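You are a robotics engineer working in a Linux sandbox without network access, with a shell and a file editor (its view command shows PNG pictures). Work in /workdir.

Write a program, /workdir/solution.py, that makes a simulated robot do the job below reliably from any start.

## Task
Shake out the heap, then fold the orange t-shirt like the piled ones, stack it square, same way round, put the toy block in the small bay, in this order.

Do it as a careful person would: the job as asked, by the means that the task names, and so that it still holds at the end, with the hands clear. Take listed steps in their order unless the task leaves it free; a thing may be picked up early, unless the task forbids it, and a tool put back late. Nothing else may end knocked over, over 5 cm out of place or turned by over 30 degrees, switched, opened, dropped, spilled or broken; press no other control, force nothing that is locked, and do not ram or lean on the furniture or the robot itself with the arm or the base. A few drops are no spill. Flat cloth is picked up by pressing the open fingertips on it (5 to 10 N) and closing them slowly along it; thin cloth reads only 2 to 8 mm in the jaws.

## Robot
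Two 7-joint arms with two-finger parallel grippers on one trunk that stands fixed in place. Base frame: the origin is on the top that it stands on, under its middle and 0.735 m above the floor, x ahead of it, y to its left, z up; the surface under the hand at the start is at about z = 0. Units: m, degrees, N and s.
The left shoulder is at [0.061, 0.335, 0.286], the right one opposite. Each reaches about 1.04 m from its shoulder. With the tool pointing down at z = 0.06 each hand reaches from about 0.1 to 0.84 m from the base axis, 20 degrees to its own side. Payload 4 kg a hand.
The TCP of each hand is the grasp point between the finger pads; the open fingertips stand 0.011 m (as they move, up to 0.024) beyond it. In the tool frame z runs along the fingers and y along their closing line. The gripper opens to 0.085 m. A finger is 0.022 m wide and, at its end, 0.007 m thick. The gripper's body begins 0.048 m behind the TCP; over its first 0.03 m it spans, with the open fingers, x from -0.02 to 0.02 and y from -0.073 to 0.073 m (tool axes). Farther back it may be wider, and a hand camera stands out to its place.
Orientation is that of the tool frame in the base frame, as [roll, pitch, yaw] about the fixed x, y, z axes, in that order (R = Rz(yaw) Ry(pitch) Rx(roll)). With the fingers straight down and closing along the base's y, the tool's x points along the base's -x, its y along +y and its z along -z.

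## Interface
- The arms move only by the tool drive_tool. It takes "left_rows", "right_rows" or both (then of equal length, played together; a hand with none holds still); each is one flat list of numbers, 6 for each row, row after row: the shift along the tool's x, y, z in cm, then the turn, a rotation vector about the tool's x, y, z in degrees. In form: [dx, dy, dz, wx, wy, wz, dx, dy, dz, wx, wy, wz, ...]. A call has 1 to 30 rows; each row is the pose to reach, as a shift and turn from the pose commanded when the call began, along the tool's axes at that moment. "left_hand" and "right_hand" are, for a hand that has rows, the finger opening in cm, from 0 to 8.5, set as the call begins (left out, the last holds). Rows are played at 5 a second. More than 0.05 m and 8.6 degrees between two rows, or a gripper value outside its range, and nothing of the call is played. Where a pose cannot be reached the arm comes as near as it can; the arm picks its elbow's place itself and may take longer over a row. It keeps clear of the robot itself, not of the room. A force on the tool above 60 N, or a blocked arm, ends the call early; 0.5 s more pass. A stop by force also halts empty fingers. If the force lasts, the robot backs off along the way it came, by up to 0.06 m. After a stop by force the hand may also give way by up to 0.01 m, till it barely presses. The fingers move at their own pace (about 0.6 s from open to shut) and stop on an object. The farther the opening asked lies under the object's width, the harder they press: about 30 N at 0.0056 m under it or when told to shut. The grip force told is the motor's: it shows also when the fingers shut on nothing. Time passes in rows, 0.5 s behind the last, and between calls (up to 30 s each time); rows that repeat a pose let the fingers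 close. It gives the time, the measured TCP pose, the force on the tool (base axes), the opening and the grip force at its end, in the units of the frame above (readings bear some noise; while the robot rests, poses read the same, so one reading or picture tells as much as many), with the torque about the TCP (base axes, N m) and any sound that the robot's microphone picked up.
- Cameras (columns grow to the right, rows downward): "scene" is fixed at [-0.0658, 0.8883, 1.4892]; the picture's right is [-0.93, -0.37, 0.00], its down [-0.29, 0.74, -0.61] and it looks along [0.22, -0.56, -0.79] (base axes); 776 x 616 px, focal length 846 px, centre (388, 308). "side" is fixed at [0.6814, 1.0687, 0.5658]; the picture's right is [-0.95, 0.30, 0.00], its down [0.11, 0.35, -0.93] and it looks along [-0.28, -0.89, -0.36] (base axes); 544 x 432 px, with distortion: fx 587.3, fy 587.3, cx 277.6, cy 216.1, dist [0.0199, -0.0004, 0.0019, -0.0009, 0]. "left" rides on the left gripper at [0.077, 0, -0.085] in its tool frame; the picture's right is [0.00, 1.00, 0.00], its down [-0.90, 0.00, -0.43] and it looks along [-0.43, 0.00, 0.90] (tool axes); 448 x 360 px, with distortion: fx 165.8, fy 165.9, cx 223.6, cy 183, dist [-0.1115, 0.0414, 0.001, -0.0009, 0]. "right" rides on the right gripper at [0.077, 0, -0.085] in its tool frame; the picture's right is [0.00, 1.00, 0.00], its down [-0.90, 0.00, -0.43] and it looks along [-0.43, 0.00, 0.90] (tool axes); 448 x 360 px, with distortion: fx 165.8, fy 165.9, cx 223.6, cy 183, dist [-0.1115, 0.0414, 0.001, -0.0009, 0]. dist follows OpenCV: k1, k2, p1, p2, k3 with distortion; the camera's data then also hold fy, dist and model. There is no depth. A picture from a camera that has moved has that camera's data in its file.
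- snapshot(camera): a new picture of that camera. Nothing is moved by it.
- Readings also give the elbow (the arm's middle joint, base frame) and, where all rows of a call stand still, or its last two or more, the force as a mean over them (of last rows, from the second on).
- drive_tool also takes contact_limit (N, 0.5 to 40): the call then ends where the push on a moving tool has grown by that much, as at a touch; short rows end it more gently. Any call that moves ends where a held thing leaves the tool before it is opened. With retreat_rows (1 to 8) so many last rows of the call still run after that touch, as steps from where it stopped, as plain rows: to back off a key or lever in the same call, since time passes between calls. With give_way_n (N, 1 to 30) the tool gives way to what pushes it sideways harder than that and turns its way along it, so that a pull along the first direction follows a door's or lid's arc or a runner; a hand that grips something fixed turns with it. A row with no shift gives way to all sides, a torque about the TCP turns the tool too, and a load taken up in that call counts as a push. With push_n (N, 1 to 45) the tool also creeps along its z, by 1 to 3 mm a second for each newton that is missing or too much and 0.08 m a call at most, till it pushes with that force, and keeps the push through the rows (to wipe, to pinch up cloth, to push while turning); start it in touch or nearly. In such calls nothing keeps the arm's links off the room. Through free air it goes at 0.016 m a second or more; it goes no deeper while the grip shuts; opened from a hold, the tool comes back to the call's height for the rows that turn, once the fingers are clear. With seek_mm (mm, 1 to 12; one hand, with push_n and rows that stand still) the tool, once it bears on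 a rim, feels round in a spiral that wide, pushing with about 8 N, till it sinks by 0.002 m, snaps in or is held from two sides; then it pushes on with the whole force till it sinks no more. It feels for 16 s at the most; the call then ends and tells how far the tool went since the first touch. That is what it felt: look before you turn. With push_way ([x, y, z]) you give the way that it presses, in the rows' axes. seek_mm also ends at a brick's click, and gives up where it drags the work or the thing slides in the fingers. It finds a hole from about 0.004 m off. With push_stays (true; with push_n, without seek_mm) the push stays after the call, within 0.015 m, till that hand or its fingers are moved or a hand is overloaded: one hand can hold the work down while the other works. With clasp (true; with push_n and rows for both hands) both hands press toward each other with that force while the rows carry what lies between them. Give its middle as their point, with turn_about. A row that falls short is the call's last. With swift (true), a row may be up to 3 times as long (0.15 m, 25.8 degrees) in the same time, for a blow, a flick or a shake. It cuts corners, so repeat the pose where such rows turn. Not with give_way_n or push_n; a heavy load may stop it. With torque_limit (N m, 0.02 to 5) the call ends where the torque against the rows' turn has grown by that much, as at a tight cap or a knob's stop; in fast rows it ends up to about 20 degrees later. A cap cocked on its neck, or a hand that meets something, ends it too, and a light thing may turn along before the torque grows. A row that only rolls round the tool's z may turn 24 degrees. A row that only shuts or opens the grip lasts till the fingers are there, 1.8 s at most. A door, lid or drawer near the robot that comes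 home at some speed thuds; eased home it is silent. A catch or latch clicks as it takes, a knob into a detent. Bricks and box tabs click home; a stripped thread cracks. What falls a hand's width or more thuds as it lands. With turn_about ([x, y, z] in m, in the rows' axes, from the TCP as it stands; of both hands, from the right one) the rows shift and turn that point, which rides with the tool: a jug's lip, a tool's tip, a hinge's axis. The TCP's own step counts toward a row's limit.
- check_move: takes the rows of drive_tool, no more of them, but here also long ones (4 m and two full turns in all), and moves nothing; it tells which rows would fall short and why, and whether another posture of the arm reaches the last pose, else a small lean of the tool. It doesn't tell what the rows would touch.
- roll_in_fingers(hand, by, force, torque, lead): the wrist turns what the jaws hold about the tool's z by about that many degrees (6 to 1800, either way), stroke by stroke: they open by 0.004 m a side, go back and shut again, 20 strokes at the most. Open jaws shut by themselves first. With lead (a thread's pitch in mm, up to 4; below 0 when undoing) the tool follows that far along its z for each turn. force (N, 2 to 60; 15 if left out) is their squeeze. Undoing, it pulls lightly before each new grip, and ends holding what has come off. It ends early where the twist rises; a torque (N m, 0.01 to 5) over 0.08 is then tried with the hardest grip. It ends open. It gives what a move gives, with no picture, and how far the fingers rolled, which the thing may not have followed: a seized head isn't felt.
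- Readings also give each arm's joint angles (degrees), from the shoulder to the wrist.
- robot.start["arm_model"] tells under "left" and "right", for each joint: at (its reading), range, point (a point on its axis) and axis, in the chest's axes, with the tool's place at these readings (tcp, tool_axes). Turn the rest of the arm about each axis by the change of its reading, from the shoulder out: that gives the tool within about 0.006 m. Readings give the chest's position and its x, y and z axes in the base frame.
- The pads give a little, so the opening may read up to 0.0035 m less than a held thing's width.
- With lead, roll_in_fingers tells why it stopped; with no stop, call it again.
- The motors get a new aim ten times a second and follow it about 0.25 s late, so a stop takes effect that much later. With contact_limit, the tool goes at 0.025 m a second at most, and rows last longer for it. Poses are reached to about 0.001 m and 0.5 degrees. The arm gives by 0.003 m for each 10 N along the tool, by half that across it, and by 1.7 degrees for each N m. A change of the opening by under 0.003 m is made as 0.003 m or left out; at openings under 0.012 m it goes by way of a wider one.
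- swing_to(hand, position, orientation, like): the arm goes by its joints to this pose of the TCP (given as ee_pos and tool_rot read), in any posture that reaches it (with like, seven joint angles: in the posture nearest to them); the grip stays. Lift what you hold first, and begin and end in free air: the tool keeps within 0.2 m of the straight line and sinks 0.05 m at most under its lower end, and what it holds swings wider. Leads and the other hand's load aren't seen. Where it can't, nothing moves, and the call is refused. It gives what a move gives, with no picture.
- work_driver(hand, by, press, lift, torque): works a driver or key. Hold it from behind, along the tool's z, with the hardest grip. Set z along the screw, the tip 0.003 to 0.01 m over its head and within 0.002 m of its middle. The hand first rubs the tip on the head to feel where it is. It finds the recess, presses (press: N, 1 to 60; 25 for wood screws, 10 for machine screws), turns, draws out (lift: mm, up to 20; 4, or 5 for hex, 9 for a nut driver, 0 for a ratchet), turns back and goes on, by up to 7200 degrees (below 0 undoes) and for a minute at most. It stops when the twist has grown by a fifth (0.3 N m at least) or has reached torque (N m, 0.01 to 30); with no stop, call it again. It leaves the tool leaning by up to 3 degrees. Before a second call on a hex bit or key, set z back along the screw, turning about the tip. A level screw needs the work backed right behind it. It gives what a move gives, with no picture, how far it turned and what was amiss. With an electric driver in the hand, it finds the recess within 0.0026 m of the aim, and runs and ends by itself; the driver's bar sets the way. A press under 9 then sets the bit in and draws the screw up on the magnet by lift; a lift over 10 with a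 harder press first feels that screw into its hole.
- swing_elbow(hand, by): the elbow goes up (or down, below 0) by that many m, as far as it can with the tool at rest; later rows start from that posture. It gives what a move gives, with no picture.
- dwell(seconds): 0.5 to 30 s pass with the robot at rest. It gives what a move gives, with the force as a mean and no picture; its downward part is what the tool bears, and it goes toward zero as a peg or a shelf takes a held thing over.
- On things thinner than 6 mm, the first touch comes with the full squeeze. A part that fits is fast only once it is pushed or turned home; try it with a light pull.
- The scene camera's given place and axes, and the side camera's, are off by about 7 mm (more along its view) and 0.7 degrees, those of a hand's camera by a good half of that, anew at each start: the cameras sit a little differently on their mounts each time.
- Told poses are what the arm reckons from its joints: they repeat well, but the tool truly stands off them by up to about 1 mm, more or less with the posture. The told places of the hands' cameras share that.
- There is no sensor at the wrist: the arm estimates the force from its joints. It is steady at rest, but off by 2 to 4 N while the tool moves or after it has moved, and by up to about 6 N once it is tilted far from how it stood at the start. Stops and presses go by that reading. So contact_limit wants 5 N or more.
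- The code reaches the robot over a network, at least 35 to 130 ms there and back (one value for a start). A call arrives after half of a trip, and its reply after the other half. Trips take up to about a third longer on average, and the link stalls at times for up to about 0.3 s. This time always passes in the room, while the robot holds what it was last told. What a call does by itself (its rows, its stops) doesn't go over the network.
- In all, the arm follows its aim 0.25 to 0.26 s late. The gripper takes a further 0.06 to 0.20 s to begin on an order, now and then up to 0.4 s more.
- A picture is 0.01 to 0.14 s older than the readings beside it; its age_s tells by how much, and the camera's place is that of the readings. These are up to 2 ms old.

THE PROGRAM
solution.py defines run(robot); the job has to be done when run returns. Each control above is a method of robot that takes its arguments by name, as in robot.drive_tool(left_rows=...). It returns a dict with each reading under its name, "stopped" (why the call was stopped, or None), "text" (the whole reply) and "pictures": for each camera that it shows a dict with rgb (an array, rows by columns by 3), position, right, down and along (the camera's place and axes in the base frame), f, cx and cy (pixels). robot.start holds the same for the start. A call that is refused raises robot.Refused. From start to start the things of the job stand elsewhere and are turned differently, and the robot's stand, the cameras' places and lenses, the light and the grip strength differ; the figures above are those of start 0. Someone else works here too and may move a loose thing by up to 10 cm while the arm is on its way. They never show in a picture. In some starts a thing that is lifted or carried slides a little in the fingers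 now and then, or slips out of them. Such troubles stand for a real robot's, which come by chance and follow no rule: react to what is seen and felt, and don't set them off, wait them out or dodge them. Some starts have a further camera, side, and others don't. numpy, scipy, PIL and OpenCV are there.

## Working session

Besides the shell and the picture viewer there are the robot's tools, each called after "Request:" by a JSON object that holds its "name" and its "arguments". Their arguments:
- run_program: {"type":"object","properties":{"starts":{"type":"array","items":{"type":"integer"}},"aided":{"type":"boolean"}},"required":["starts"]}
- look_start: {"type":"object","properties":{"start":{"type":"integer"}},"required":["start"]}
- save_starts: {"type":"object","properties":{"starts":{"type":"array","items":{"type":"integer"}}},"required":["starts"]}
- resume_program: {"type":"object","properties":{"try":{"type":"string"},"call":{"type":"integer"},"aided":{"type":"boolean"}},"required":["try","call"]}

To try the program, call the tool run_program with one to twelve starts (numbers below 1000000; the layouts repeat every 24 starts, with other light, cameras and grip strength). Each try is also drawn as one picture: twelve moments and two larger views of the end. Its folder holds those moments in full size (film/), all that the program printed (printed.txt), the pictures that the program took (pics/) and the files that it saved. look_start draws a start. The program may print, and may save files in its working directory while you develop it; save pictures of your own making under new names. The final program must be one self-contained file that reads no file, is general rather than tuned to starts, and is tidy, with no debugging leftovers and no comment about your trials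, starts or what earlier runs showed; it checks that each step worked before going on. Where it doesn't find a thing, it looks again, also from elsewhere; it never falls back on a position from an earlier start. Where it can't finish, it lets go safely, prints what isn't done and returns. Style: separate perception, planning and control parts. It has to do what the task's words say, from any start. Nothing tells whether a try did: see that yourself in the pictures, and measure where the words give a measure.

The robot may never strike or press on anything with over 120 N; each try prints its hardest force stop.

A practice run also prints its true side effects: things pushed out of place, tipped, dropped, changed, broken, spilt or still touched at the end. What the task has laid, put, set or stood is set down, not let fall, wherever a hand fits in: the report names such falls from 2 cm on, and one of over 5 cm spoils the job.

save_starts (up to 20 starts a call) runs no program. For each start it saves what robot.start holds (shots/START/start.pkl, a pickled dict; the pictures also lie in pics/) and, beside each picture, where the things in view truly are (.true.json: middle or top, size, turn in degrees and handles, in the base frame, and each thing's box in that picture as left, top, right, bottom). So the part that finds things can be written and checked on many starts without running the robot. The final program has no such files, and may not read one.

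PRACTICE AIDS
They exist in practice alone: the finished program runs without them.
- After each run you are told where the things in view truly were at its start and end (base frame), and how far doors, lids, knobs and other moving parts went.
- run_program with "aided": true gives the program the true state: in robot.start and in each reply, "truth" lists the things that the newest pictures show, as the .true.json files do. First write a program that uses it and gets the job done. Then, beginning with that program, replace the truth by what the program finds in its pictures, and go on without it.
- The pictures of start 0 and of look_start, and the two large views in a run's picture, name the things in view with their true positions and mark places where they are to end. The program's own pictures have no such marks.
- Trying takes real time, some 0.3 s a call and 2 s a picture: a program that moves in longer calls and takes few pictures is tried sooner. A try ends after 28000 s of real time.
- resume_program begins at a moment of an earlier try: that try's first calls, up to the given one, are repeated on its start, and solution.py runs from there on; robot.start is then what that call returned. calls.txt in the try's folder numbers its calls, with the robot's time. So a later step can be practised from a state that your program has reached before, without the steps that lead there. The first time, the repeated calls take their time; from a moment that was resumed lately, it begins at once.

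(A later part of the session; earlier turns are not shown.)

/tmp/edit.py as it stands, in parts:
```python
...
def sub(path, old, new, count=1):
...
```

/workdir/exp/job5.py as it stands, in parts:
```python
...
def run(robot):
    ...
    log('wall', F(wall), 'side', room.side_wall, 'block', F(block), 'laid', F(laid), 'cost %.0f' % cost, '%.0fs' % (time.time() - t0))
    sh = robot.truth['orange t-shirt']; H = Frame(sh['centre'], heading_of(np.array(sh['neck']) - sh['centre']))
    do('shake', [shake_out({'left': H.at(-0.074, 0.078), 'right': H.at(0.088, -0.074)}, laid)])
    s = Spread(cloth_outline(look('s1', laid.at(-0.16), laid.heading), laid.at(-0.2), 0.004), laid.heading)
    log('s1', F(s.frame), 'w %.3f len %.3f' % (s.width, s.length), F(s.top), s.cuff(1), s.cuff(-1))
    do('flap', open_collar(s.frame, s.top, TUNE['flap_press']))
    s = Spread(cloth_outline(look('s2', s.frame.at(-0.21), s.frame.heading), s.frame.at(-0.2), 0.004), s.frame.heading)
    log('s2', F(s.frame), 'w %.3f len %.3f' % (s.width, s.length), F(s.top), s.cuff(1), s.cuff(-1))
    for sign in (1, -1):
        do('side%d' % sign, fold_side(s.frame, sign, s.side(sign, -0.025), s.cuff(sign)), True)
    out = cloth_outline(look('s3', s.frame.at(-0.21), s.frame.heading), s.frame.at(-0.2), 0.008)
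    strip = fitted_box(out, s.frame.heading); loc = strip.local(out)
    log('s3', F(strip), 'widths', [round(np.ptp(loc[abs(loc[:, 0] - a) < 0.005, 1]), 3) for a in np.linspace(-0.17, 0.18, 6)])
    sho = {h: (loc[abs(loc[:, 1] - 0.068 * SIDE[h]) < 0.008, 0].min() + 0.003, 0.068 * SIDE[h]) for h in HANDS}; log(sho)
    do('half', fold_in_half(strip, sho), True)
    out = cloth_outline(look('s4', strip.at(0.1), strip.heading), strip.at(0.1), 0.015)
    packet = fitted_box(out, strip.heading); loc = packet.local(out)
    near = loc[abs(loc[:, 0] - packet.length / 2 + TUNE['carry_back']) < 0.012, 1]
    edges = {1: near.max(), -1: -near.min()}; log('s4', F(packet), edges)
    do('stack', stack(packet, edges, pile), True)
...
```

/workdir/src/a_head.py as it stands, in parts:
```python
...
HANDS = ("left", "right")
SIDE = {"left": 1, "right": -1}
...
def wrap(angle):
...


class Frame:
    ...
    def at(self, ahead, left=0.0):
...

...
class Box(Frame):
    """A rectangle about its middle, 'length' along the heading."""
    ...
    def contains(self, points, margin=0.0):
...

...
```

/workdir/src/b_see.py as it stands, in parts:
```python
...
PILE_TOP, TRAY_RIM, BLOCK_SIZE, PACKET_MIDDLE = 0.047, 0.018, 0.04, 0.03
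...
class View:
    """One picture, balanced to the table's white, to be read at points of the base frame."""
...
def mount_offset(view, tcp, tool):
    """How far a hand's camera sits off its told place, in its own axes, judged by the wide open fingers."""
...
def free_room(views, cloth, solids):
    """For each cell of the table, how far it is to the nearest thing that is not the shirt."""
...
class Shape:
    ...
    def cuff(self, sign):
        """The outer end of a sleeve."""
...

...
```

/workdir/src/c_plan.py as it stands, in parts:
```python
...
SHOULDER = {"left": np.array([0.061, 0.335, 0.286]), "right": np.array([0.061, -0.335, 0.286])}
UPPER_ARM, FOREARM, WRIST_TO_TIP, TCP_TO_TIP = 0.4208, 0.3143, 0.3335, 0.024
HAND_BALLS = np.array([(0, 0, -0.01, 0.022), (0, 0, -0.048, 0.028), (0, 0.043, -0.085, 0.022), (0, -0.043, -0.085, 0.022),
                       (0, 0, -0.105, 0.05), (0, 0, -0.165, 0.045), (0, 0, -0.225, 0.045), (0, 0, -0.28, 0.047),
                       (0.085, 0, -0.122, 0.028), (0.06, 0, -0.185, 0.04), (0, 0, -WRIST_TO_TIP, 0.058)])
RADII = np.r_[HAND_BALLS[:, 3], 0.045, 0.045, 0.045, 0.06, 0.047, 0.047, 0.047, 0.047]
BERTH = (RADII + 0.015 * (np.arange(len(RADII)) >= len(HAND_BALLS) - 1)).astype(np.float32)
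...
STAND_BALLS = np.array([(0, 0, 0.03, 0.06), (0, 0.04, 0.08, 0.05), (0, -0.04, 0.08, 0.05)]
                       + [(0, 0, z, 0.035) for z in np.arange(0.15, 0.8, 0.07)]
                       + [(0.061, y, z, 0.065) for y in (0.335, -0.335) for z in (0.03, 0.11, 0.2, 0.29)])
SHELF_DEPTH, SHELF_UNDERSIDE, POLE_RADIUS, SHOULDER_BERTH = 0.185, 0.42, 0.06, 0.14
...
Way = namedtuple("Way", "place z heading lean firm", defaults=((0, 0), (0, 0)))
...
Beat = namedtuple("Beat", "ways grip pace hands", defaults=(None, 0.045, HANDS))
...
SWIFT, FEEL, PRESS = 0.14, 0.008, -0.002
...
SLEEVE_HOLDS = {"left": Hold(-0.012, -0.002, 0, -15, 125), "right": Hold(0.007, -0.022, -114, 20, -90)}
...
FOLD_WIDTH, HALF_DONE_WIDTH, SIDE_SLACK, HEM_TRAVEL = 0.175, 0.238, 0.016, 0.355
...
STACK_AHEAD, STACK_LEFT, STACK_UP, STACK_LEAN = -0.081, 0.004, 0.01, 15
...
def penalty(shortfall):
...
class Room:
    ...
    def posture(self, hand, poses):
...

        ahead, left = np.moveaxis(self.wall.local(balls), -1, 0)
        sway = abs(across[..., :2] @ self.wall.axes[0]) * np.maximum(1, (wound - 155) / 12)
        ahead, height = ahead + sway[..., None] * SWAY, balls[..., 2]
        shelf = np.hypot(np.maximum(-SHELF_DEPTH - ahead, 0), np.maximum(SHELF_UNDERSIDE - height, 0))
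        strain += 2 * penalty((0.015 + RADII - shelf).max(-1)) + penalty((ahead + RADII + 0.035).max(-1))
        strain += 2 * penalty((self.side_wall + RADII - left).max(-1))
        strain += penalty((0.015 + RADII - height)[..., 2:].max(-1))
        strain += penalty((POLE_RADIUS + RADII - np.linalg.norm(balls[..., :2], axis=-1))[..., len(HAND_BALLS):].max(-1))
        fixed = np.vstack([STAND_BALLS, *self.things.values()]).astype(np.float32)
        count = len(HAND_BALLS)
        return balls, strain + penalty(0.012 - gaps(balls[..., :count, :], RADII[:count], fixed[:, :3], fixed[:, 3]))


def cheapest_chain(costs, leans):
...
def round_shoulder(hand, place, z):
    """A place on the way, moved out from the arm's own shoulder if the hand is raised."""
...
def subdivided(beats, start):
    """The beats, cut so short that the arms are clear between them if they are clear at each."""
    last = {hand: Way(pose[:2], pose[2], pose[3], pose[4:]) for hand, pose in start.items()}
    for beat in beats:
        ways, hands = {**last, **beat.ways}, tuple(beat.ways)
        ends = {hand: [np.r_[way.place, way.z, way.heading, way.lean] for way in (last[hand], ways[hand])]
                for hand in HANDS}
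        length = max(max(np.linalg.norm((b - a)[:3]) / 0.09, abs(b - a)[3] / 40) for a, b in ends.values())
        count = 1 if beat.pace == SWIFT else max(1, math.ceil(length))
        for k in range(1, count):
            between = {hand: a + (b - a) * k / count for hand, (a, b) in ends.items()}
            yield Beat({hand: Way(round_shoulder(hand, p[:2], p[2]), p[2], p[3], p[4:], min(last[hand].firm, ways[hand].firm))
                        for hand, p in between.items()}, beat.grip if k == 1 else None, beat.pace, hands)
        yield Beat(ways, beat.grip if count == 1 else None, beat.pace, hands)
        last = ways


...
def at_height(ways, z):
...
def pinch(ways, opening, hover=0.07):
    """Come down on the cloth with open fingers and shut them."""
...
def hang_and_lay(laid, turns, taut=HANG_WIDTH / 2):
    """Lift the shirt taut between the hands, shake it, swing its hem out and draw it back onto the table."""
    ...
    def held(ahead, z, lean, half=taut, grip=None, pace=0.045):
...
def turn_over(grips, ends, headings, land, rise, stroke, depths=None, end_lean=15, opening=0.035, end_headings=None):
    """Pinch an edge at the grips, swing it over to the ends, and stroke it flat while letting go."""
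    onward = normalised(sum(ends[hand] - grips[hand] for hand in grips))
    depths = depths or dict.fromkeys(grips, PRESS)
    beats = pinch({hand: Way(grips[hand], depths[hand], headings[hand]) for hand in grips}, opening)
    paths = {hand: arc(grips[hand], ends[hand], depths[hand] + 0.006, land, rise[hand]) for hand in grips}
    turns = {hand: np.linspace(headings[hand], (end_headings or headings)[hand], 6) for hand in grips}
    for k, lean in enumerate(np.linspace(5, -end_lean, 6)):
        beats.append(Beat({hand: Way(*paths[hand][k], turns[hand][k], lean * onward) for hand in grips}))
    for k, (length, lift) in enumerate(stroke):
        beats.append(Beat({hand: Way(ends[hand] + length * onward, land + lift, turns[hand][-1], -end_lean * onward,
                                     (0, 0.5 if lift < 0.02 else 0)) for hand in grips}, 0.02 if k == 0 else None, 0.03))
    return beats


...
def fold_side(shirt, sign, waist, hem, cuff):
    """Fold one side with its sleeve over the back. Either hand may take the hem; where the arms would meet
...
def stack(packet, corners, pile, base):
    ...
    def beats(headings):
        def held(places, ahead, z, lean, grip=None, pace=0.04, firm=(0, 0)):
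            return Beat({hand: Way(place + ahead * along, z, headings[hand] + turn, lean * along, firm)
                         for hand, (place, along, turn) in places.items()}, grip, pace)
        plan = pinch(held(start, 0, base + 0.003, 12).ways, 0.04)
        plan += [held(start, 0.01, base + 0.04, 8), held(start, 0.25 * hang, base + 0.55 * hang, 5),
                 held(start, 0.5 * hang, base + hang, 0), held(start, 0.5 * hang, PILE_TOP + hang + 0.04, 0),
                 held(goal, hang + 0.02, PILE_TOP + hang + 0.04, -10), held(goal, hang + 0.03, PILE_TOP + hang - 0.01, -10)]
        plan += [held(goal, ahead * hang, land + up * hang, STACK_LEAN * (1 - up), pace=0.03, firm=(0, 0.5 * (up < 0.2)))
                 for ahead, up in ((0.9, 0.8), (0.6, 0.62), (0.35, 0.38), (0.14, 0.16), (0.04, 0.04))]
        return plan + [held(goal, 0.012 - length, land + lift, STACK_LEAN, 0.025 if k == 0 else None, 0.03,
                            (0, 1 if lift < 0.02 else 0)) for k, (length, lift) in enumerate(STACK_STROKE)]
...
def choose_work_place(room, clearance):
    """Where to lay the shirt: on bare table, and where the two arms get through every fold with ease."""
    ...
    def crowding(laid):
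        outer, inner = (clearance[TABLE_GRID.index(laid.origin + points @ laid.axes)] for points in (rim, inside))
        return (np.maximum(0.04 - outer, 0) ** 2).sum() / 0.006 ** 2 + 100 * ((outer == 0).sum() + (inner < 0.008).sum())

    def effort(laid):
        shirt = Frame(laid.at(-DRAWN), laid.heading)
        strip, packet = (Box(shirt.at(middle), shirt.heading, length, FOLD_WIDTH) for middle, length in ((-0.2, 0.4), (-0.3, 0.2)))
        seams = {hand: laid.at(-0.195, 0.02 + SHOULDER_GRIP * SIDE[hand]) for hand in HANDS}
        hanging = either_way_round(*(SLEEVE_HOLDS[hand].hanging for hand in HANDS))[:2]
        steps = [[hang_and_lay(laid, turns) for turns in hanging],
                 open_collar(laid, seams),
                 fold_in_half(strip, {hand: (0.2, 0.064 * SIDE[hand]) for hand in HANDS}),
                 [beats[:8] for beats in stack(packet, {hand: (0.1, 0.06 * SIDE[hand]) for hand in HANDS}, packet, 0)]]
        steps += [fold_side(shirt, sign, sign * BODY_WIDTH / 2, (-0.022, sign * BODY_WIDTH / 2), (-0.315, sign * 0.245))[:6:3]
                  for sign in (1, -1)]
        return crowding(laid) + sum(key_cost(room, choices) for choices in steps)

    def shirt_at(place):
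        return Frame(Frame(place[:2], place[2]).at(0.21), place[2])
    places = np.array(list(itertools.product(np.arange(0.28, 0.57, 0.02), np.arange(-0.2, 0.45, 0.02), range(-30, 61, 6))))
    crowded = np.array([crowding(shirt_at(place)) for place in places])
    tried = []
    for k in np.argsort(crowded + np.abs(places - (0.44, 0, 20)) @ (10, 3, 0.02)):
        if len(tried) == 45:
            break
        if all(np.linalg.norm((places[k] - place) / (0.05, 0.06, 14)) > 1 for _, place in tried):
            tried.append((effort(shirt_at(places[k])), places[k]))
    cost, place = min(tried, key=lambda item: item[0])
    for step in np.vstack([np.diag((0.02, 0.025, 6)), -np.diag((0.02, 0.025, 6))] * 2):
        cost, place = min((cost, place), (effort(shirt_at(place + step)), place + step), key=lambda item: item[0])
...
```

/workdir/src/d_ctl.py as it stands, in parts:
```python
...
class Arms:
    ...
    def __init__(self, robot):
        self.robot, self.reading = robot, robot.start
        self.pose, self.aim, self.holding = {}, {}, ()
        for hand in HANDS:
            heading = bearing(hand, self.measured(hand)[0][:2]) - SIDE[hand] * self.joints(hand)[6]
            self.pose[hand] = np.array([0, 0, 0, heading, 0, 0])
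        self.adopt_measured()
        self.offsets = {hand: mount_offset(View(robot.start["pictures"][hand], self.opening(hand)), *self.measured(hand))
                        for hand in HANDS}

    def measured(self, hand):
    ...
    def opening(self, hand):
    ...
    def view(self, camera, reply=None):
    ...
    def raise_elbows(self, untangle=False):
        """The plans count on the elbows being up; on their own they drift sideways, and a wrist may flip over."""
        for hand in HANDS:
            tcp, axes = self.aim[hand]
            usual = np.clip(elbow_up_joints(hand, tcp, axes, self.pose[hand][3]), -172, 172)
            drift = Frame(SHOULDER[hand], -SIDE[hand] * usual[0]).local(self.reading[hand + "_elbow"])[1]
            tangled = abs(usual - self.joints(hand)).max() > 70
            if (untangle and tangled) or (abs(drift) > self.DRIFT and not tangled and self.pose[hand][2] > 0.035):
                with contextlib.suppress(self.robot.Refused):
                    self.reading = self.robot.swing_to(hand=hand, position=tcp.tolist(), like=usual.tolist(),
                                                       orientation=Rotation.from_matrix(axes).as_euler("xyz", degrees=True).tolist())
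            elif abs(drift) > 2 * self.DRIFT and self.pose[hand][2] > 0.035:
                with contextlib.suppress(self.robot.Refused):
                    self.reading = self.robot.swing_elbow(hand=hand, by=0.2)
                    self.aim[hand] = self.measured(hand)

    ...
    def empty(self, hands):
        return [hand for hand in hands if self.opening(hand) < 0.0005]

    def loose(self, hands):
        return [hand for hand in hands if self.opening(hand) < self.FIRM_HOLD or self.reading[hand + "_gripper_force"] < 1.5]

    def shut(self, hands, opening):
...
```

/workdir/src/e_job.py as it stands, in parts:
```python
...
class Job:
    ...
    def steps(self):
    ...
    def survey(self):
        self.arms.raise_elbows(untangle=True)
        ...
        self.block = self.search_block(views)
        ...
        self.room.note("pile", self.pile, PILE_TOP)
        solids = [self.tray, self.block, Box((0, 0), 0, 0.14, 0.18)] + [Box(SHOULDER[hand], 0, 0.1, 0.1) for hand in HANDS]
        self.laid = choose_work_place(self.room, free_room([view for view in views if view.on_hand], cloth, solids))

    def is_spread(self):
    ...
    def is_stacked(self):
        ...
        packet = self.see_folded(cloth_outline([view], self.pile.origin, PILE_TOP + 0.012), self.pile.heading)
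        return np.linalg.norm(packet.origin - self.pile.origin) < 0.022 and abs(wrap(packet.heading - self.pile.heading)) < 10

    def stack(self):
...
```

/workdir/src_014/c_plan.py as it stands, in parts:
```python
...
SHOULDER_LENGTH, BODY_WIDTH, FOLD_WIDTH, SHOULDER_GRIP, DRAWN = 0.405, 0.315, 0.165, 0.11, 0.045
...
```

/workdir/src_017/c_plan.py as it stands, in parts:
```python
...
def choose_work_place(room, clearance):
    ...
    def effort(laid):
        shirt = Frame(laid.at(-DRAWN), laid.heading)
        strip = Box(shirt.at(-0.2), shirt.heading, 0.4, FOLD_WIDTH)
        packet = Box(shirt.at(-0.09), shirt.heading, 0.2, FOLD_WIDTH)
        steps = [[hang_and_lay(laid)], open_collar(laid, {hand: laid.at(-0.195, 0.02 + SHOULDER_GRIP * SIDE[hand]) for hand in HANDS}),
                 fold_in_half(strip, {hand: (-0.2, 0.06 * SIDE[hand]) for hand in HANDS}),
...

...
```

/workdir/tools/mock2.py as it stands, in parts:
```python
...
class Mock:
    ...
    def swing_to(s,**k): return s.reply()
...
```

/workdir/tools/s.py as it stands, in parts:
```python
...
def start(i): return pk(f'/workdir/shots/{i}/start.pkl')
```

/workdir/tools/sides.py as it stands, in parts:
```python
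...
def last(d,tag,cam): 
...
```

```bash
cd /workdir && cat exp/dbg.py exp/vary0.py; ls tools; diff -r src_033 src | head -150
```

```text
# ================= practice wrapper (not part of the final program)
import os, re, pickle, time, traceback
_log = open('log.txt', 'w')
def log(*a):
    _log.write(' '.join(str(x) for x in a) + '\n'); _log.flush()
np.set_printoptions(precision=3, suppress=True, linewidth=200)

class Tap:
    def __init__(s, robot):
        s.r = robot; s.start = robot.start; s.Refused = robot.Refused; s.tag = 'x'; s.truth = {}; s.n = 0; s.note(robot.start); s.used = {}
    def note(s, r):
        t = r.get('truth') or []
        for th in (t.get('things', t) if isinstance(t, dict) else t):
            old = s.truth.get(th['name']); s.truth[th['name']] = th
            if old and 'centre' in th and 'orange' not in th['name'] and np.abs(np.subtract(old['centre'], th['centre'])).max() > 0.003: log('  MOVED', th['name'], old['centre'], th['centre'], th.get('yaw'), th.get('tilt'))
            if 'orange' in th['name'] and (not old or old['centre'] != th['centre']): log('  truth', th['centre'], th['own_corners'], th['neck'], th['lies_open'], th['top_z'], th.get('corners'))
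    def snapshot(s, camera):
        r = s.r.snapshot(camera=camera); s.n += 1; s.note(r); key = (s.tag, camera); s.used[key] = k = s.used.get(key, -1) + 1
        name = '%s%s_%s' % (s.tag, 'abcdefghijklmnopqrstuvwxyz'[k % 26] if k else '', camera); log('   #%d snap' % s.n, name)
        pickle.dump(r['pictures'][camera], open(name + '.pkl', 'wb')); return r
    def __getattr__(s, name):
        def call(**k):
            t = time.time()
            try: r = getattr(s.r, name)(**k)
            except s.Refused as e: log('   REFUSED', name, {a: b for a, b in k.items() if 'rows' not in a}, str(e)[:300]); raise
            s.n += 1
            log('   #%d' % s.n, name, len(k.get('left_rows', [])) // 6, {a: (round(b, 3) if isinstance(b, float) else b) for a, b in k.items() if 'rows' not in a}, 't', r.get('time_s'), 'real %.0f' % (time.time() - t), r.get('stopped'))
            if 'left_ee_pos' in r:
                for h in HANDS: log('     ', h[0], r[h + '_ee_pos'], r[h + '_contact_force'], 'w', r[h + '_grip_width'], r[h + '_gripper_force'], np.round(r[h + '_joint angles']).astype(int))
            if name == 'check_move': log('      check', r['text'][:200].replace('\n', ' ')); return r
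            extra = [l for l in r['text'].split('\n') if l and not l.startswith(('left_', 'right_', 'time_s', 'chest')) and 'joints allow' not in l]
            if extra: log('      !', extra)
            return r
        return call

def F(f): return 'None' if f is None else '%s %.1f' % (f.origin, f.heading) + (' %.3f x %.3f' % (f.length, f.width) if hasattr(f, 'length') else '')

def explain(room, motion):
    g = globals(); real = g['penalty']; out = []
    names = 'far near j6 j7 az j2 straight flip shelf back side table pole fixed'.split()
    for k, b in enumerate(motion):
        B = {}; row = []
        for h in HANDS:
            got = []; g['penalty'] = lambda x: (got.append(float(np.max(x))), real(x))[1]
            B[h] = room.posture(h, b.ways[h][None])[0][0]; g['penalty'] = real
            row += ['%s.%s %.3f' % (h[0], n, v) for n, v in zip(names, got) if v > 0.008]
        d = np.linalg.norm(B['left'][:, None] - B['right'], axis=2) - RADII[:, None] - RADII
        if d.min() < 0.012: row.append('pair%s %.3f' % (list(map(int, np.unravel_index(d.argmin(), d.shape))), d.min()))
        if row: out.append('%d%s:' % (k, '*' if b.grip == 0 else '') + ' '.join(row))
    if out: log('     ?', ' | '.join(out))

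_plan_motions, _run, TAP = plan_motions, run, None
def plan_motions(room, choices, start, reluctance):
    motions = _plan_motions(room, choices, start, reluctance); log(TAP.tag, 'strain 0', 'choices', len(choices), 'clear', len(motions)); return motions
_play = Arms.play
def play(arms, motion, elbows_up=True):
    if JOB and JOB[0].room: explain(JOB[0].room, motion)
    for h in HANDS: log('    ', h[0], ' '.join('%d:%d,%d' % (b.ways[h][3], *np.rint(b.ways[h][4:])) + ('*' if b.grip == 0 else '') for b in motion))
    log('     elbows_up', elbows_up, 'alone' if len({b.hands for b in motion if b.grip is not None}) > 1 and TAP.tag == 'side' else ''); return _play(arms, motion, elbows_up)
Arms.play = play
JOB = []; _init = Job.__init__
def init(job, robot): _init(job, robot); JOB[:] = [job]
Job.__init__ = init

TAGS = dict(survey='sv', spread='spread', is_spread='s1', fold_side='side', is_narrow='s3', fold_in_half='half', is_halved='s4',
            stack='stack', is_stacked='s5', put_block_away='block', is_tidy='s6')
def traced(name):
    inner = getattr(Job, name)
    def outer(job, *a):
        outer_tag = TAP.tag; TAP.tag = TAGS[name]; t0 = time.process_time()
        try: r = inner(job, *a)
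        except Setback as e: log('SETBACK', name, e); raise
        T = TAP.truth; note = ''
        if name == 'survey':
            note = ['cal', *(1000 * job.arms.offsets[h] for h in HANDS), 'wall', F(job.room.wall), 'side %.3f' % (job.room.wall.at(0, job.room.side_wall)[1]), 'block', F(job.block), 'pile', F(job.pile), 'tray', F(job.tray), 'laid', F(job.laid)]
        if name == 'is_spread' and job.shirt: s = job.shirt; note = [F(s.frame), 'w %.3f len %.3f' % (s.width, s.length), 'twist %.0f' % wrap(s.frame.heading - job.sleeves.frame.heading), job.sleeves.apart, job.sleeves.shoulders_out, s.frame.local(list(job.sleeves.tips.values())).ravel()]
        if name == 'is_narrow': note = [job.shirt.cuff(1), job.shirt.cuff(-1), 'hem %.3f %.3f' % (job.shirt.side(1, -.025), job.shirt.side(-1, -.025))]
        if name in ('is_halved', 'is_stacked') and job.folded and (name == 'is_halved' or job.on_pile):
            loc = job.folded.local; b = job.folded.frame; note = [F(b), 'all', np.ptp(loc, axis=0), 'widths', np.array([np.ptp(loc[abs(loc[:, 0] - a * b.length) < 0.005, 1]) if (abs(loc[:, 0] - a * b.length) < 0.005).any() else 0 for a in np.linspace(-0.42, 0.42, 6)])]
            if name == 'is_stacked': note += ['off', job.pile.local(b.origin), '%.1f' % wrap(b.heading - job.pile.heading)]
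        if name == 'stack' and 'folded teal t-shirt' not in T: note = ['pile true', F(job.pile)]
        if name == 'put_block_away': note = [F(job.block), job.in_bay]
        if name in ('survey', 'stack') and 'folded teal t-shirt' in T:
            t = T['folded teal t-shirt']; P = Frame(t['centre'], t['yaw'] + 90); note = list(note) + ['pile true', F(P), 'pile err', P.local(job.pile.origin), '%.1f' % wrap(job.pile.heading - P.heading), 'bay err', job.bay().origin - T['small bay']['top'][:2]]
        log('=', name, r, *note, 'cpu %.1f' % (time.process_time() - t0)); TAP.tag = outer_tag; return r
    setattr(Job, name, outer)
for _name in TAGS: traced(_name)

def named(name, tag):
    inner = globals()[name]
    def outer(*a):
        if TAP.tag == 'spread': TAP.tag = tag
        return inner(*a)
    globals()[name] = outer
for _n, _t in (('shake_out', 'heap'), ('open_collar', 'flap'), ('close_collar', 'close'), ('shake_again', 'again')): named(_n, _t)

_drive = Arms.drive
def drive(arms, paths, **o):
    n = _drive(arms, paths, **o); log('      off', *(np.round(1000 * (arms.measured(h)[0] - arms.aim[h][0]), 1) for h in HANDS), *(['BALK', n, len(paths)] if n < len(paths) else [])); return n
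Arms.drive = drive

_stays = Job.block_stays
def stays(job, view, leeway):
    before = job.block; r = _stays(job, view, leeway); t = TAP.truth.get('toy block', {})
    log('= stays', r, F(before), '->', F(job.block), 'true', t.get('centre'), t.get('yaw')); return r
Job.block_stays = stays

def run(robot):
    global TAP
    m = re.search(r'start(\d+)', os.getcwd()); number = int(m.group(1)) if m else 0
    TAP = Tap(robot); VARY(number // 24 % 12); log('tune', {k: v for k, v in globals().items() if k.startswith(('STACK_', 'CREASES', 'HEM_', 'SEAM_'))})
    try: _run(TAP)
    except Exception: log('CRASH', traceback.format_exc()); print('crash')

def VARY(k): pass
cal.py
cal2.py
chain.py
collar.py
crease.py
cyc.py
drawn.py
dry.py
ease.py
fin.py
first.py
flap.py
flap2.py
flaps16.py
flapsbig.py
flapsort.py
flare.py
geo.py
grips.py
half.py
halfcost.py
heapgrip.py
hem.py
hemlat.py
joints.py
kin.py
lateral.py
mock.py
mock2.py
mont.py
neck.py
neckrow.py
overlay.py
pinches.py
place.py
place_old.py
ref.py
remain.py
rooms.py
rr.py
s.py
s_old.py
seq.py
shoulder.py
side.py
sidefolds.py
sides.py
skew.py
st.py
stages.py
strips.py
swivel.py
v.py
widths.py
diff -r src_033/c_plan.py src/c_plan.py
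17c17
< SHELF_DEPTH, SHELF_UNDERSIDE, POLE_RADIUS = 0.185, 0.42, 0.06
---
> SHELF_DEPTH, SHELF_UNDERSIDE, POLE_RADIUS, SHOULDER_BERTH = 0.185, 0.42, 0.06, 0.14
35c35
< FOLD_WIDTH, HALF_DONE_WIDTH, SIDE_SLACK, HEM_TRAVEL = 0.175, 0.24, 0.016, 0.355
---
> FOLD_WIDTH, HALF_DONE_WIDTH, SIDE_SLACK, HEM_TRAVEL = 0.175, 0.238, 0.016, 0.355
37c37
< CREASES = {1: (0.084, 0.083), -1: (0.090, 0.087)}
---
> CREASES = {1: (0.080, 0.084), -1: (0.085, 0.088)}
200a201,206
> def round_shoulder(hand, place, z):
>     """A place on the way, moved out from the arm's own shoulder if the hand is raised."""
>     offset = place - SHOULDER[hand][:2]
>     return place + normalised(offset) * max(SHOULDER_BERTH - np.linalg.norm(offset), 0) * (z > 0.18)
> 
> 
212c218
<             yield Beat({hand: Way(p[:2], p[2], p[3], p[4:], min(last[hand].firm, ways[hand].firm))
---
>             yield Beat({hand: Way(round_shoulder(hand, p[:2], p[2]), p[2], p[3], p[4:], min(last[hand].firm, ways[hand].firm))
diff -r src_033/e_job.py src/e_job.py
144c144
<         elif seams:
---
>         elif seams and plan_motions(self.room, open_collar(self.shirt.frame, seams), self.arms.pose, 3):
```

```bash
cd /workdir && sed -n 254,292p src/c_plan.py; awk 'length>120 {print FILENAME": "FNR": "length}' src/*.py
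```

```text
def overview(middle, heading):
    """Both cameras over a place, each on its own side."""
    return [[both(lambda s: Way(frame.at(0, s * 0.115), height, frame.heading + 90 * s, -8 * s * frame.axes[1]), 0.02)]
            for height in (0.33, 0.28) for frame in (Frame(middle, heading), Frame(middle, 0.4 * heading))]


def camera_over(hand, place, heading, height):
    """One camera straight above a place, with its hand to one side or the other."""
    return [[Beat({hand: Way(place - 0.077 * unit(turn), height, turn, firm=(3, 0))}, 0.02)]
            for turn in (heading + 90 * SIDE[hand], heading - 90 * SIDE[hand])]


def either_way_round(left, right):
    """Headings for both hands, and the same grips with one hand or the other turned half round."""
    return [dict(zip(HANDS, pair)) for pair in ((left, right), (left - 180, right), (left, right + 180))]


def shake_out(corners, laid):
    """Take the heap by its sleeves, stretch and shake it, and draw it out on the table, chest down."""
    across = heading_of(corners["left"] - corners["right"]) + 2
    outward = unit(across - 47)

    def beats(flips):
        ways = {hand: Way(Frame(corners[hand], across).at(hold.ahead, hold.left), PRESS,
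                          across + hold.turn + flips[hand], hold.lean * unit(across + hold.turn))
                for hand, hold in SLEEVE_HOLDS.items()}
        beside = {hand: way._replace(place=way.place + 0.03 * SIDE[hand] * outward) for hand, way in ways.items()}
        return ([at_height(beside, 0.14), at_height(beside, 0.065), *pinch(ways, 0.038, hover=0.045), at_height(ways, 0.05)]
                + hang_and_lay(laid, {hand: hold.hanging + flips[hand] for hand, hold in SLEEVE_HOLDS.items()}))
    return [beats(flips) for flips in either_way_round(0, 0)[:2]]


def shake_again(sleeves, laid, tray):
    """Take a shirt that lies badly by its cuffs, or farther in where the tray is near, and shake and lay it anew."""
    grips, half, heading = {}, HANG_WIDTH / 2, sleeves.frame.heading
    for hand in HANDS:
        cuff = Frame(sleeves.tips[hand], heading)
        inset = min((0, 0.015, 0.03, 0.045), key=lambda inset: tray.contains(cuff.at(0.008, -SIDE[hand] * inset), 0.025))
src/c_plan.py: 8: 122
src/c_plan.py: 153: 121
src/c_plan.py: 218: 126
src/c_plan.py: 282: 124
src/c_plan.py: 292: 121
src/c_plan.py: 335: 121
src/c_plan.py: 428: 124
src/c_plan.py: 429: 121
src/c_plan.py: 501: 121
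src/c_plan.py: 505: 131
src/c_plan.py: 512: 126
src/c_plan.py: 518: 123
src/d_ctl.py: 23: 121
src/d_ctl.py: 61: 133
src/d_ctl.py: 141: 125
src/e_job.py: 122: 123
src/e_job.py: 195: 126
```

```bash
cd /workdir && cp -r src src_035pre && cat > /tmp/e35.py <<'EOF'
exec(open('/tmp/edit.py').read())
C, D, E = 'src/c_plan.py', 'src/d_ctl.py', 'src/e_job.py'
sub(C, '''HAND_BALLS = np.array([(0, 0, -0.01, 0.022), (0, 0, -0.048, 0.028), (0, 0.043, -0.085, 0.022), (0, -0.043, -0.085, 0.022),
                       (0, 0, -0.105, 0.05), (0, 0, -0.165, 0.045), (0, 0, -0.225, 0.045), (0, 0, -0.28, 0.047),
                       (0.085, 0, -0.122, 0.028), (0.06, 0, -0.185, 0.04), (0, 0, -WRIST_TO_TIP, 0.058)])''',
'''HAND_BALLS = np.array([(0, 0, -0.01, 0.022), (0, 0, -0.048, 0.028), (0, 0.043, -0.085, 0.022),
                       (0, -0.043, -0.085, 0.022), (0, 0, -0.105, 0.05), (0, 0, -0.165, 0.045),
                       (0, 0, -0.225, 0.045), (0, 0, -0.28, 0.047), (0.085, 0, -0.122, 0.028),
                       (0.06, 0, -0.185, 0.04), (0, 0, -WRIST_TO_TIP, 0.058)])''')
sub(C, '''        strain += penalty((POLE_RADIUS + RADII - np.linalg.norm(balls[..., :2], axis=-1))[..., len(HAND_BALLS):].max(-1))
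        fixed = np.vstack([STAND_BALLS, *self.things.values()]).astype(np.float32)
        count = len(HAND_BALLS)
''', '''        count = len(HAND_BALLS)
        strain += penalty((POLE_RADIUS + RADII - np.linalg.norm(balls[..., :2], axis=-1))[..., count:].max(-1))
        fixed = np.vstack([STAND_BALLS, *self.things.values()]).astype(np.float32)
''')
sub(C, '''            yield Beat({hand: Way(round_shoulder(hand, p[:2], p[2]), p[2], p[3], p[4:], min(last[hand].firm, ways[hand].firm))
''', '''            yield Beat({hand: Way(round_shoulder(hand, p[:2], p[2]), p[2], p[3], p[4:], firm[hand])
''')
sub(C, '''        count = 1 if beat.pace == SWIFT else max(1, math.ceil(length))
''', '''        count = 1 if beat.pace == SWIFT else max(1, math.ceil(length))
        firm = {hand: min(last[hand].firm, ways[hand].firm) for hand in HANDS}
''')
sub(C, '''        return ([at_height(beside, 0.14), at_height(beside, 0.065), *pinch(ways, 0.038, hover=0.045), at_height(ways, 0.05)]
                + hang_and_lay(laid, {hand: hold.hanging + flips[hand] for hand, hold in SLEEVE_HOLDS.items()}))
''', '''        turns = {hand: hold.hanging + flips[hand] for hand, hold in SLEEVE_HOLDS.items()}
        return [at_height(beside, 0.14), at_height(beside, 0.065), *pinch(ways, 0.038, hover=0.045),
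                at_height(ways, 0.05), *hang_and_lay(laid, turns)]
''')
sub(C, '''        inset = min((0, 0.015, 0.03, 0.045), key=lambda inset: tray.contains(cuff.at(0.008, -SIDE[hand] * inset), 0.025))
''', '''        inset = min((0, 0.015, 0.03, 0.045),
                    key=lambda inset: tray.contains(cuff.at(0.008, -SIDE[hand] * inset), 0.025))
''')
sub(C, '''                                     (0, 0.5 if lift < 0.02 else 0)) for hand in grips}, 0.02 if k == 0 else None, 0.03))
''', '''                                     (0, 0.5 if lift < 0.02 else 0)) for hand in grips},
                          0.02 if k == 0 else None, 0.03))
''')
sub(C, '''                 held(goal, hang + 0.02, PILE_TOP + hang + 0.04, -10), held(goal, hang + 0.03, PILE_TOP + hang - 0.01, -10)]
        plan += [held(goal, ahead * hang, land + up * hang, STACK_LEAN * (1 - up), pace=0.03, firm=(0, 0.5 * (up < 0.2)))
''', '''                 held(goal, hang + 0.02, PILE_TOP + hang + 0.04, -10),
                 held(goal, hang + 0.03, PILE_TOP + hang - 0.01, -10)]
        plan += [held(goal, ahead * hang, land + up * hang, STACK_LEAN * (1 - up), None, 0.03, (0, 0.5 * (up < 0.2)))
''')
sub(C, '''        return (np.maximum(0.04 - outer, 0) ** 2).sum() / 0.006 ** 2 + 100 * ((outer == 0).sum() + (inner < 0.008).sum())
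''', '''        overlaps = (outer == 0).sum() + (inner < 0.008).sum()
        return (np.maximum(0.04 - outer, 0) ** 2).sum() / 0.006 ** 2 + 100 * overlaps
''')
sub(C, '''        strip, packet = (Box(shirt.at(middle), shirt.heading, length, FOLD_WIDTH) for middle, length in ((-0.2, 0.4), (-0.3, 0.2)))
''', '''        strip = Box(shirt.at(-0.2), shirt.heading, 0.4, FOLD_WIDTH)
        packet = Box(shirt.at(-0.3), shirt.heading, 0.2, FOLD_WIDTH)
''')
sub(C, '''        steps += [fold_side(shirt, sign, sign * BODY_WIDTH / 2, (-0.022, sign * BODY_WIDTH / 2), (-0.315, sign * 0.245))[:6:3]
                  for sign in (1, -1)]
''', '''        for sign in (1, -1):
            waist = sign * BODY_WIDTH / 2
            steps.append(fold_side(shirt, sign, waist, (-0.022, waist), (-0.315, sign * 0.245))[:6:3])
''')
sub(C, '''    places = np.array(list(itertools.product(np.arange(0.28, 0.57, 0.02), np.arange(-0.2, 0.45, 0.02), range(-30, 61, 6))))
''', '''    places = np.array(list(itertools.product(np.arange(0.28, 0.57, 0.02), np.arange(-0.2, 0.45, 0.02),
                                             range(-30, 61, 6))))
''')
sub(D, '''        self.offsets = {hand: mount_offset(View(robot.start["pictures"][hand], self.opening(hand)), *self.measured(hand))
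                        for hand in HANDS}
''', '''        views = {hand: View(robot.start["pictures"][hand], self.opening(hand)) for hand in HANDS}
        self.offsets = {hand: mount_offset(views[hand], *self.measured(hand)) for hand in HANDS}
''')
sub(D, '''                with contextlib.suppress(self.robot.Refused):
                    self.reading = self.robot.swing_to(hand=hand, position=tcp.tolist(), like=usual.tolist(),
                                                       orientation=Rotation.from_matrix(axes).as_euler("xyz", degrees=True).tolist())
''', '''                angles = Rotation.from_matrix(axes).as_euler("xyz", degrees=True)
                with contextlib.suppress(self.robot.Refused):
                    self.reading = self.robot.swing_to(hand=hand, position=tcp.tolist(), orientation=angles.tolist(),
                                                       like=usual.tolist())
''')
sub(D, '''        return [hand for hand in hands if self.opening(hand) < self.FIRM_HOLD or self.reading[hand + "_gripper_force"] < 1.5]
''', '''        return [hand for hand in hands
                if self.opening(hand) < self.FIRM_HOLD or self.reading[hand + "_gripper_force"] < 1.5]
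''')
sub(E, '''        solids = [self.tray, self.block, Box((0, 0), 0, 0.14, 0.18)] + [Box(SHOULDER[hand], 0, 0.1, 0.1) for hand in HANDS]
        self.laid = choose_work_place(self.room, free_room([view for view in views if view.on_hand], cloth, solids))
''', '''        clearance = free_room([view for view in views if view.on_hand], cloth, [self.tray, self.block, *STAND_FEET])
        self.laid = choose_work_place(self.room, clearance)
''')
sub(C, '''SHELF_DEPTH, SHELF_UNDERSIDE''', '''STAND_FEET = (Box((0, 0), 0, 0.14, 0.18), *(Box(SHOULDER[hand], 0, 0.1, 0.1) for hand in HANDS))
SHELF_DEPTH, SHELF_UNDERSIDE''')
sub(E, '''        return np.linalg.norm(packet.origin - self.pile.origin) < 0.022 and abs(wrap(packet.heading - self.pile.heading)) < 10
''', '''        return (np.linalg.norm(packet.origin - self.pile.origin) < 0.022
                and abs(wrap(packet.heading - self.pile.heading)) < 10)
''')
EOF
python /tmp/e35.py && awk 'length>120 {print FILENAME": "FNR": "length}' src/*.py; ./build.sh exp/dbg.py exp/vary0.py && time python -m tools.mock2 7 0 17 2>&1 | tail -30
```

```text
The shirt is folded and stacked, and the block is in the small bay.
7 ['laid [0.542 0.18 ] 30.0 pile true [ 0.563 -0.292] 50.0 '] heap:1 side:9 side:9 half:2 [] t=189 32s
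The shirt is folded and stacked, and the block is in the small bay.
0 ['laid [0.602 0.145] 30.0 pile true [ 0.415 -0.418] 8.0 '] side:16 side:12 [] t=167 30s
The shirt is folded and stacked, and the block is in the small bay.
17 ['laid [ 0.632 -0.145] -24.0 pile true [ 0.345 -0.562] -2.0 '] side:10 side:14 s6:2 [] t=167 30s
real	1m32.892s
user	1m32.242s
sys	0m1.109s
```

```bash
cd /workdir && ls runs | tail -5; d=$(ls -d runs/033_* | head -1); ls $d | head -80; ls $d/pics $d/film; cat $d/calls.txt | tail -8; cat tools/fin.py; cat tools/overlay.py
```

```text
034_start5940
034_start5966
034_start5991
034_start6020
034_start6047
block_right.pkl
blockb_right.pkl
calls.txt
film
film.png
log.txt
pics
printed.txt
s1_left.pkl
s1_right.pkl
s1b_left.pkl
s1b_right.pkl
s1c_left.pkl
s1c_right.pkl
s3_left.pkl
s3_right.pkl
s3b_left.pkl
s3b_right.pkl
s4_left.pkl
s4_right.pkl
s5_right.pkl
s6_right.pkl
solution.py
stack_right.pkl
sv_left.pkl
sv_right.pkl
svb_right.pkl
runs/033_start5472/film:
00_0s.png
01_17s.png
02_48s.png
03_59s.png
04_76s.png
05_99s.png
06_119s.png
07_142s.png
08_169s.png
09_190s.png
10_226s.png
11_255s.png

runs/033_start5472/pics:
000_left.json
000_left.png
000_right.json
000_right.png
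000_scene.json
000_scene.png
000_side.json
000_side.png
013_left.json
013_left.png
014_right.json
014_right.png
017_right.json
017_right.png
020_left.json
020_left.png
021_right.json
021_right.png
046_left.json
046_left.png
047_right.json
047_right.png
064_left.json
064_left.png
065_right.json
065_right.png
081_left.json
081_left.png
082_right.json
082_right.png
096_left.json
096_left.png
097_right.json
097_right.png
108_left.json
108_left.png
109_right.json
109_right.png
112_right.json
112_right.png
129_right.json
129_right.png
134_right.json
134_right.png
143_right.json
143_right.png
160_right.json
160_right.png
123 244.2 s swing_to
124 246.6 s drive_tool
125 248.6 s drive_tool
126 250.0 s drive_tool
127 250.8 s drive_tool
128 252.9 s drive_tool
129 255.0 s drive_tool
130 255.1 s snapshot
"""python -m tools.fin RUN [cols]: the end state on the pile: measures and a montage"""
from tools.s import *
from tools.stages import fused
import re,ast
S=mod()
def info(d):
    txt=open(d+'/log.txt').read(); L=txt.split('\n')
    T=[l for l in L if l.startswith('  truth')]
    P=re.findall(r'pile true \[(.*?)\] (\S+)',txt); P=S.Frame(np.array(P[-1][0].split(),float),float(P[-1][1])) if P else None
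    t=None
    if T:
        m=re.match(r'  truth (\[.*?\]) (\[\[.*?\]\]) (\[.*?\]) (\S+) (\S+) (.*)',T[-1]); t=[np.array(ast.literal_eval(x)) for x in m.groups()]
    return txt,P,t
if __name__=='__main__':
  ims=[];lab=[]
  for d in dirs(int(sys.argv[1])):
    n=d.split('start')[-1]; txt,P,t=info(d); m=re.findall(r'= is_stacked (\w+) \[(.*?)\] (\S+) (\S+) x (\S+) all (\[.*?\]) widths (\[.*?\]) off (\[.*?\]) (\S+)',txt)
    if not m: print(n,'-'); continue
    m=m[-1]; row='%s %s %sx%s all %s w %s off %s %s'%(n,m[0][0],m[3][2:],m[4][2:],*[np.rint(1000*np.array(x[1:-1].split(),float)).astype(int) for x in m[5:8]],m[8])
    B=S.Frame(np.array(m[1].split(),float),float(m[2])); F=P or B
    if t: c=F.local(t[5])*1000; row+=' | box %s neck %s top %d open %.2f'%(' '.join('%d,%d'%tuple(q) for q in c),np.rint(F.local(t[2])*1000).astype(int),t[4]*1000,t[3])
    print(row)
    f=sorted(glob.glob(d+'/s5*_right.pkl'))[0 if len(sys.argv)>3 else -1]; res=0.0009
    for f in sorted(glob.glob(d+'/s5*_right.pkl')): name=os.path.basename(f).split('_')[0]
    o=fused(d,name,(0.29,0.26),res,0.06,F.heading,F.origin); H,W=o.shape[:2]
    for l,w,c in ((.217,.178,(0,255,255)),):
        q=F.local(S.Box(F.origin,F.heading,l,w).corners()); cv2.polylines(o,[np.c_[W/2-q[:,1]/res,H/2-q[:,0]/res].astype(np.int32)],True,c,1,cv2.LINE_AA)
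    if t:
        for q,col in [(t[2],(0,255,0))]+[(q,(255,0,0)) for q in t[5]]:
            a,b=F.local(q); cv2.circle(o,(int(W/2-b/res),int(H/2-a/res)),4,col,1,cv2.LINE_AA)
    ims.append(o); lab.append(n)
  cv2.imwrite('out/a.png',mont(ims,int(sys.argv[2]) if len(sys.argv)>2 else 4,1.0,lab))
"""python -m tools.overlay RUN..: outlines of the stacked shirts in their own frame, with proxies for neatness"""
from tools.s import *
import re
S=mod(); res=0.0005; W=560; im=np.full((W,2*W,3),255,np.uint8); acc=np.zeros((W,W)); N=0; R=[]
px=lambda q:np.c_[W/2-q[:,1]/res,W/2-q[:,0]/res].astype(np.int32)
for run in sys.argv[1:]:
  for d in dirs(int(run)):
    txt=open(d+'/log.txt').read(); n=d.split('start')[-1]; fs=sorted(glob.glob(d+'/s5*_right.pkl'))
    if not fs: continue
    c=re.search(r'cal \[(.*?)\] \[(.*?)\]',txt); cal=np.array(c[2].split(),float)/1000
    P=re.findall(r'pile true \[(.*?)\] (\S+)',txt)[-1]; P=S.Frame(np.array(P[0].split(),float),float(P[1]))
    v=S.View(pk(fs[-1]),0.02,cal); g=S.Grid(S.Box(P.origin,P.heading,.36,.36),0.001); m=S.find_cloth([v],g,0.062); o=g.outline(m); B=S.fitted_box(o,P.heading); loc=B.local(o); pts=B.local(g.points[m])
    out=[loc[:,0].max()-B.length/2,loc[:,1].max()-B.width/2,-loc[:,0].min()-B.length/2,-loc[:,1].min()-B.width/2]
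    lo,hi=np.percentile(pts,(2,98),axis=0); pout=[loc[:,0].max()-hi[0],loc[:,1].max()-hi[1],lo[0]-loc[:,0].min(),lo[1]-loc[:,1].min()]
    mb=S.bounding_box(o).facing(P.heading); fill=m.sum()*1e-6/mb.length/mb.width
    row=np.r_[1000*np.r_[B.length,B.width,mb.length,mb.width,hi-lo,out,pout,P.local(mb.origin)],100*fill,S.wrap(mb.heading-P.heading)]
    print(run,'%4s/%2d'%(n,int(n)%24),' '.join('%4.0f'%x for x in row))
    if abs(S.wrap(B.heading-P.heading))<7:
        R.append(row); q=px(P.local(o)); cv2.polylines(im,[q],True,tuple(int(x) for x in np.random.randint(0,200,3)),1,cv2.LINE_AA); a=np.zeros((W,W),np.uint8); cv2.fillPoly(a,[q],1); acc+=a; N+=1
print('             fit  fit  min  min  pct  pct outF outL outB outR pF   pL   pB   pR  offA offL fill turn'); R=np.array(R); print('mean      ',' '.join('%4.0f'%x for x in R.mean(0))); print('sd        ',' '.join('%4.0f'%x for x in R.std(0)))
im[:,W:]=(255-200*acc/N)[...,None].astype(np.uint8)
for l,w,c in ((.229,.189,(0,0,255)),(.217,.178,(0,160,0))):
    for k in (0,W): cv2.polylines(im,[px(S.Box((0,0),0,l,w).corners())+(k,0)],True,c,1)
cv2.imwrite('out/a.png',im)
```

```bash
cd /workdir && d=runs/033_start5472; cat $d/pics/129_right.json; echo; cat $d/pics/000_right.json; echo; cat $d/calls.txt | head -30; grep -c snapshot $d/calls.txt; grep snapshot $d/calls.txt; cat tools/s.py; sed -n 1,30p tools/stages.py; cat $d/printed.txt
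```

```text
{"position": [0.4095, -0.4205, 0.4087], "right": [-0.9874, -0.1583, -0.0013], "down": [-0.1439, 0.8939, 0.4246], "along": [-0.0661, 0.4194, -0.9054], "f": 165.8, "cx": 223.6, "cy": 183.0, "fy": 165.9, "dist": [-0.1115, 0.0414, 0.001, -0.0009, 0], "model": "radial", "age_s": 0.046}
{"position": [0.3473, -0.1778, 0.4389], "right": [-0.0002, 1.0, 0.0006], "down": [0.901, -0.0001, 0.4339], "along": [0.4339, 0.0006, -0.901], "f": 165.8, "cx": 223.6, "cy": 183.0, "fy": 165.9, "dist": [-0.1115, 0.0414, 0.001, -0.0009, 0], "model": "radial", "age_s": 0.027}
1 2.2 s swing_to
2 5.1 s swing_to
3 7.6 s drive_tool
4 10.1 s drive_tool
5 12.2 s drive_tool
6 14.4 s swing_to
7 16.6 s drive_tool
8 19.0 s swing_to
9 21.2 s drive_tool
10 21.2 s snapshot
11 21.3 s snapshot
12 23.8 s drive_tool
13 23.8 s snapshot
14 43.2 s drive_tool
15 43.2 s snapshot
16 43.3 s snapshot
17 46.1 s drive_tool
18 48.5 s drive_tool
19 50.6 s drive_tool
20 52.2 s swing_to
21 53.5 s drive_tool
22 59.1 s drive_tool
23 61.8 s drive_tool
24 64.6 s drive_tool
25 68.3 s drive_tool
26 70.1 s drive_tool
27 72.0 s swing_to
28 74.0 s drive_tool
29 75.7 s drive_tool
30 77.5 s swing_to
20
10 21.2 s snapshot
11 21.3 s snapshot
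13 23.8 s snapshot
15 43.2 s snapshot
16 43.3 s snapshot
34 84.0 s snapshot
35 84.1 s snapshot
48 112.3 s snapshot
49 112.4 s snapshot
62 135.7 s snapshot
63 135.8 s snapshot
75 157.7 s snapshot
76 157.7 s snapshot
85 176.5 s snapshot
86 176.6 s snapshot
88 178.5 s snapshot
103 207.5 s snapshot
107 213.5 s snapshot
115 228.4 s snapshot
130 255.1 s snapshot
from tools.v import *
import json,time
def mod(parts=('a_head','b_see')):
    g={}; exec(compile(''.join(open(f'/workdir/src/{p}.py').read() for p in parts),'src','exec'),g)
    import types; return types.SimpleNamespace(**g)
def truth(i):
    T={}
    for f in glob.glob(f'/workdir/shots/{i}/pics/*.true.json'):
        for t in json.load(open(f))['things']: T[t['name']]=t
    return T
def start(i): return pk(f'/workdir/shots/{i}/start.pkl')
"""python -m tools.stages RUN tags [starts]: overhead views of the shirt at the tagged looks."""
from tools.s import *
S=mod()
def fused(d,tag,size=0.56,res=0.002,z=0.005,heading=None,centre=None):
    P=[pk(f) for f in sorted(glob.glob(f'{d}/{tag}_left.pkl')+glob.glob(f'{d}/{tag}_right.pkl'))]
    if not P: return None
    V=[S.View(p,0.03) for p in P]
    if centre is None:
        m=S.find_cloth(V,S.TABLE_GRID,z); centre=S.TABLE_GRID.points[m].mean(0) if m is not None else np.mean([p['position'][:2] for p in P],0)
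    if heading is None: heading=S.heading_of(P[0]['position']-P[1]['position'])-90 if len(P)>1 else 0
    size=np.broadcast_to(size,2)
    g=S.Grid(S.Box(centre,heading,*size),res); X=np.dstack([g.points,np.full(g.points.shape[:2],z)]); out=np.zeros(X.shape); best=np.full(X.shape[:2],9.)
    for v in V:
        u,w=v.project(X); im=cv2.remap(v.camera['rgb'].astype(np.float32),u,w,cv2.INTER_CUBIC)*np.median(v.image/(v.camera['rgb']+4.),axis=(0,1))
        dist=np.linalg.norm(X-v.position,axis=2)+(cv2.remap(v.clear,u,w,cv2.INTER_LINEAR)<0.99)-0.15*(v is V[-1]); k=dist<best; out[k]=im[k]; best=np.minimum(best,dist)
    return np.ascontiguousarray(np.clip(out*235,0,255).astype(np.uint8)[::-1,::-1,::-1])
if __name__=='__main__':
    run=int(sys.argv[1]); tags=sys.argv[2].split(','); res=float(sys.argv[3]); cols=int(sys.argv[4]); only=sys.argv[5:]
    ims=[];lab=[]
    for t in tags:
        for d in dirs(run):
            n=d.split('start')[-1]
            if only and n not in only: continue
            small=t[:2] in ('s4','s5','he')
            o=fused(d,t,0.34 if small else 0.54,res*(0.34/0.54 if small else 1),z=0.06 if t[:2]=='s5' else 0.015 if t[:2]=='s4' else 0.005)
            if o is not None: ims.append(o); lab.append(n+' '+t)
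    cv2.imwrite('out/a.png',mont(ims,cols,1.0,lab))
The shirt is folded and stacked, and the block is in the small bay.
```

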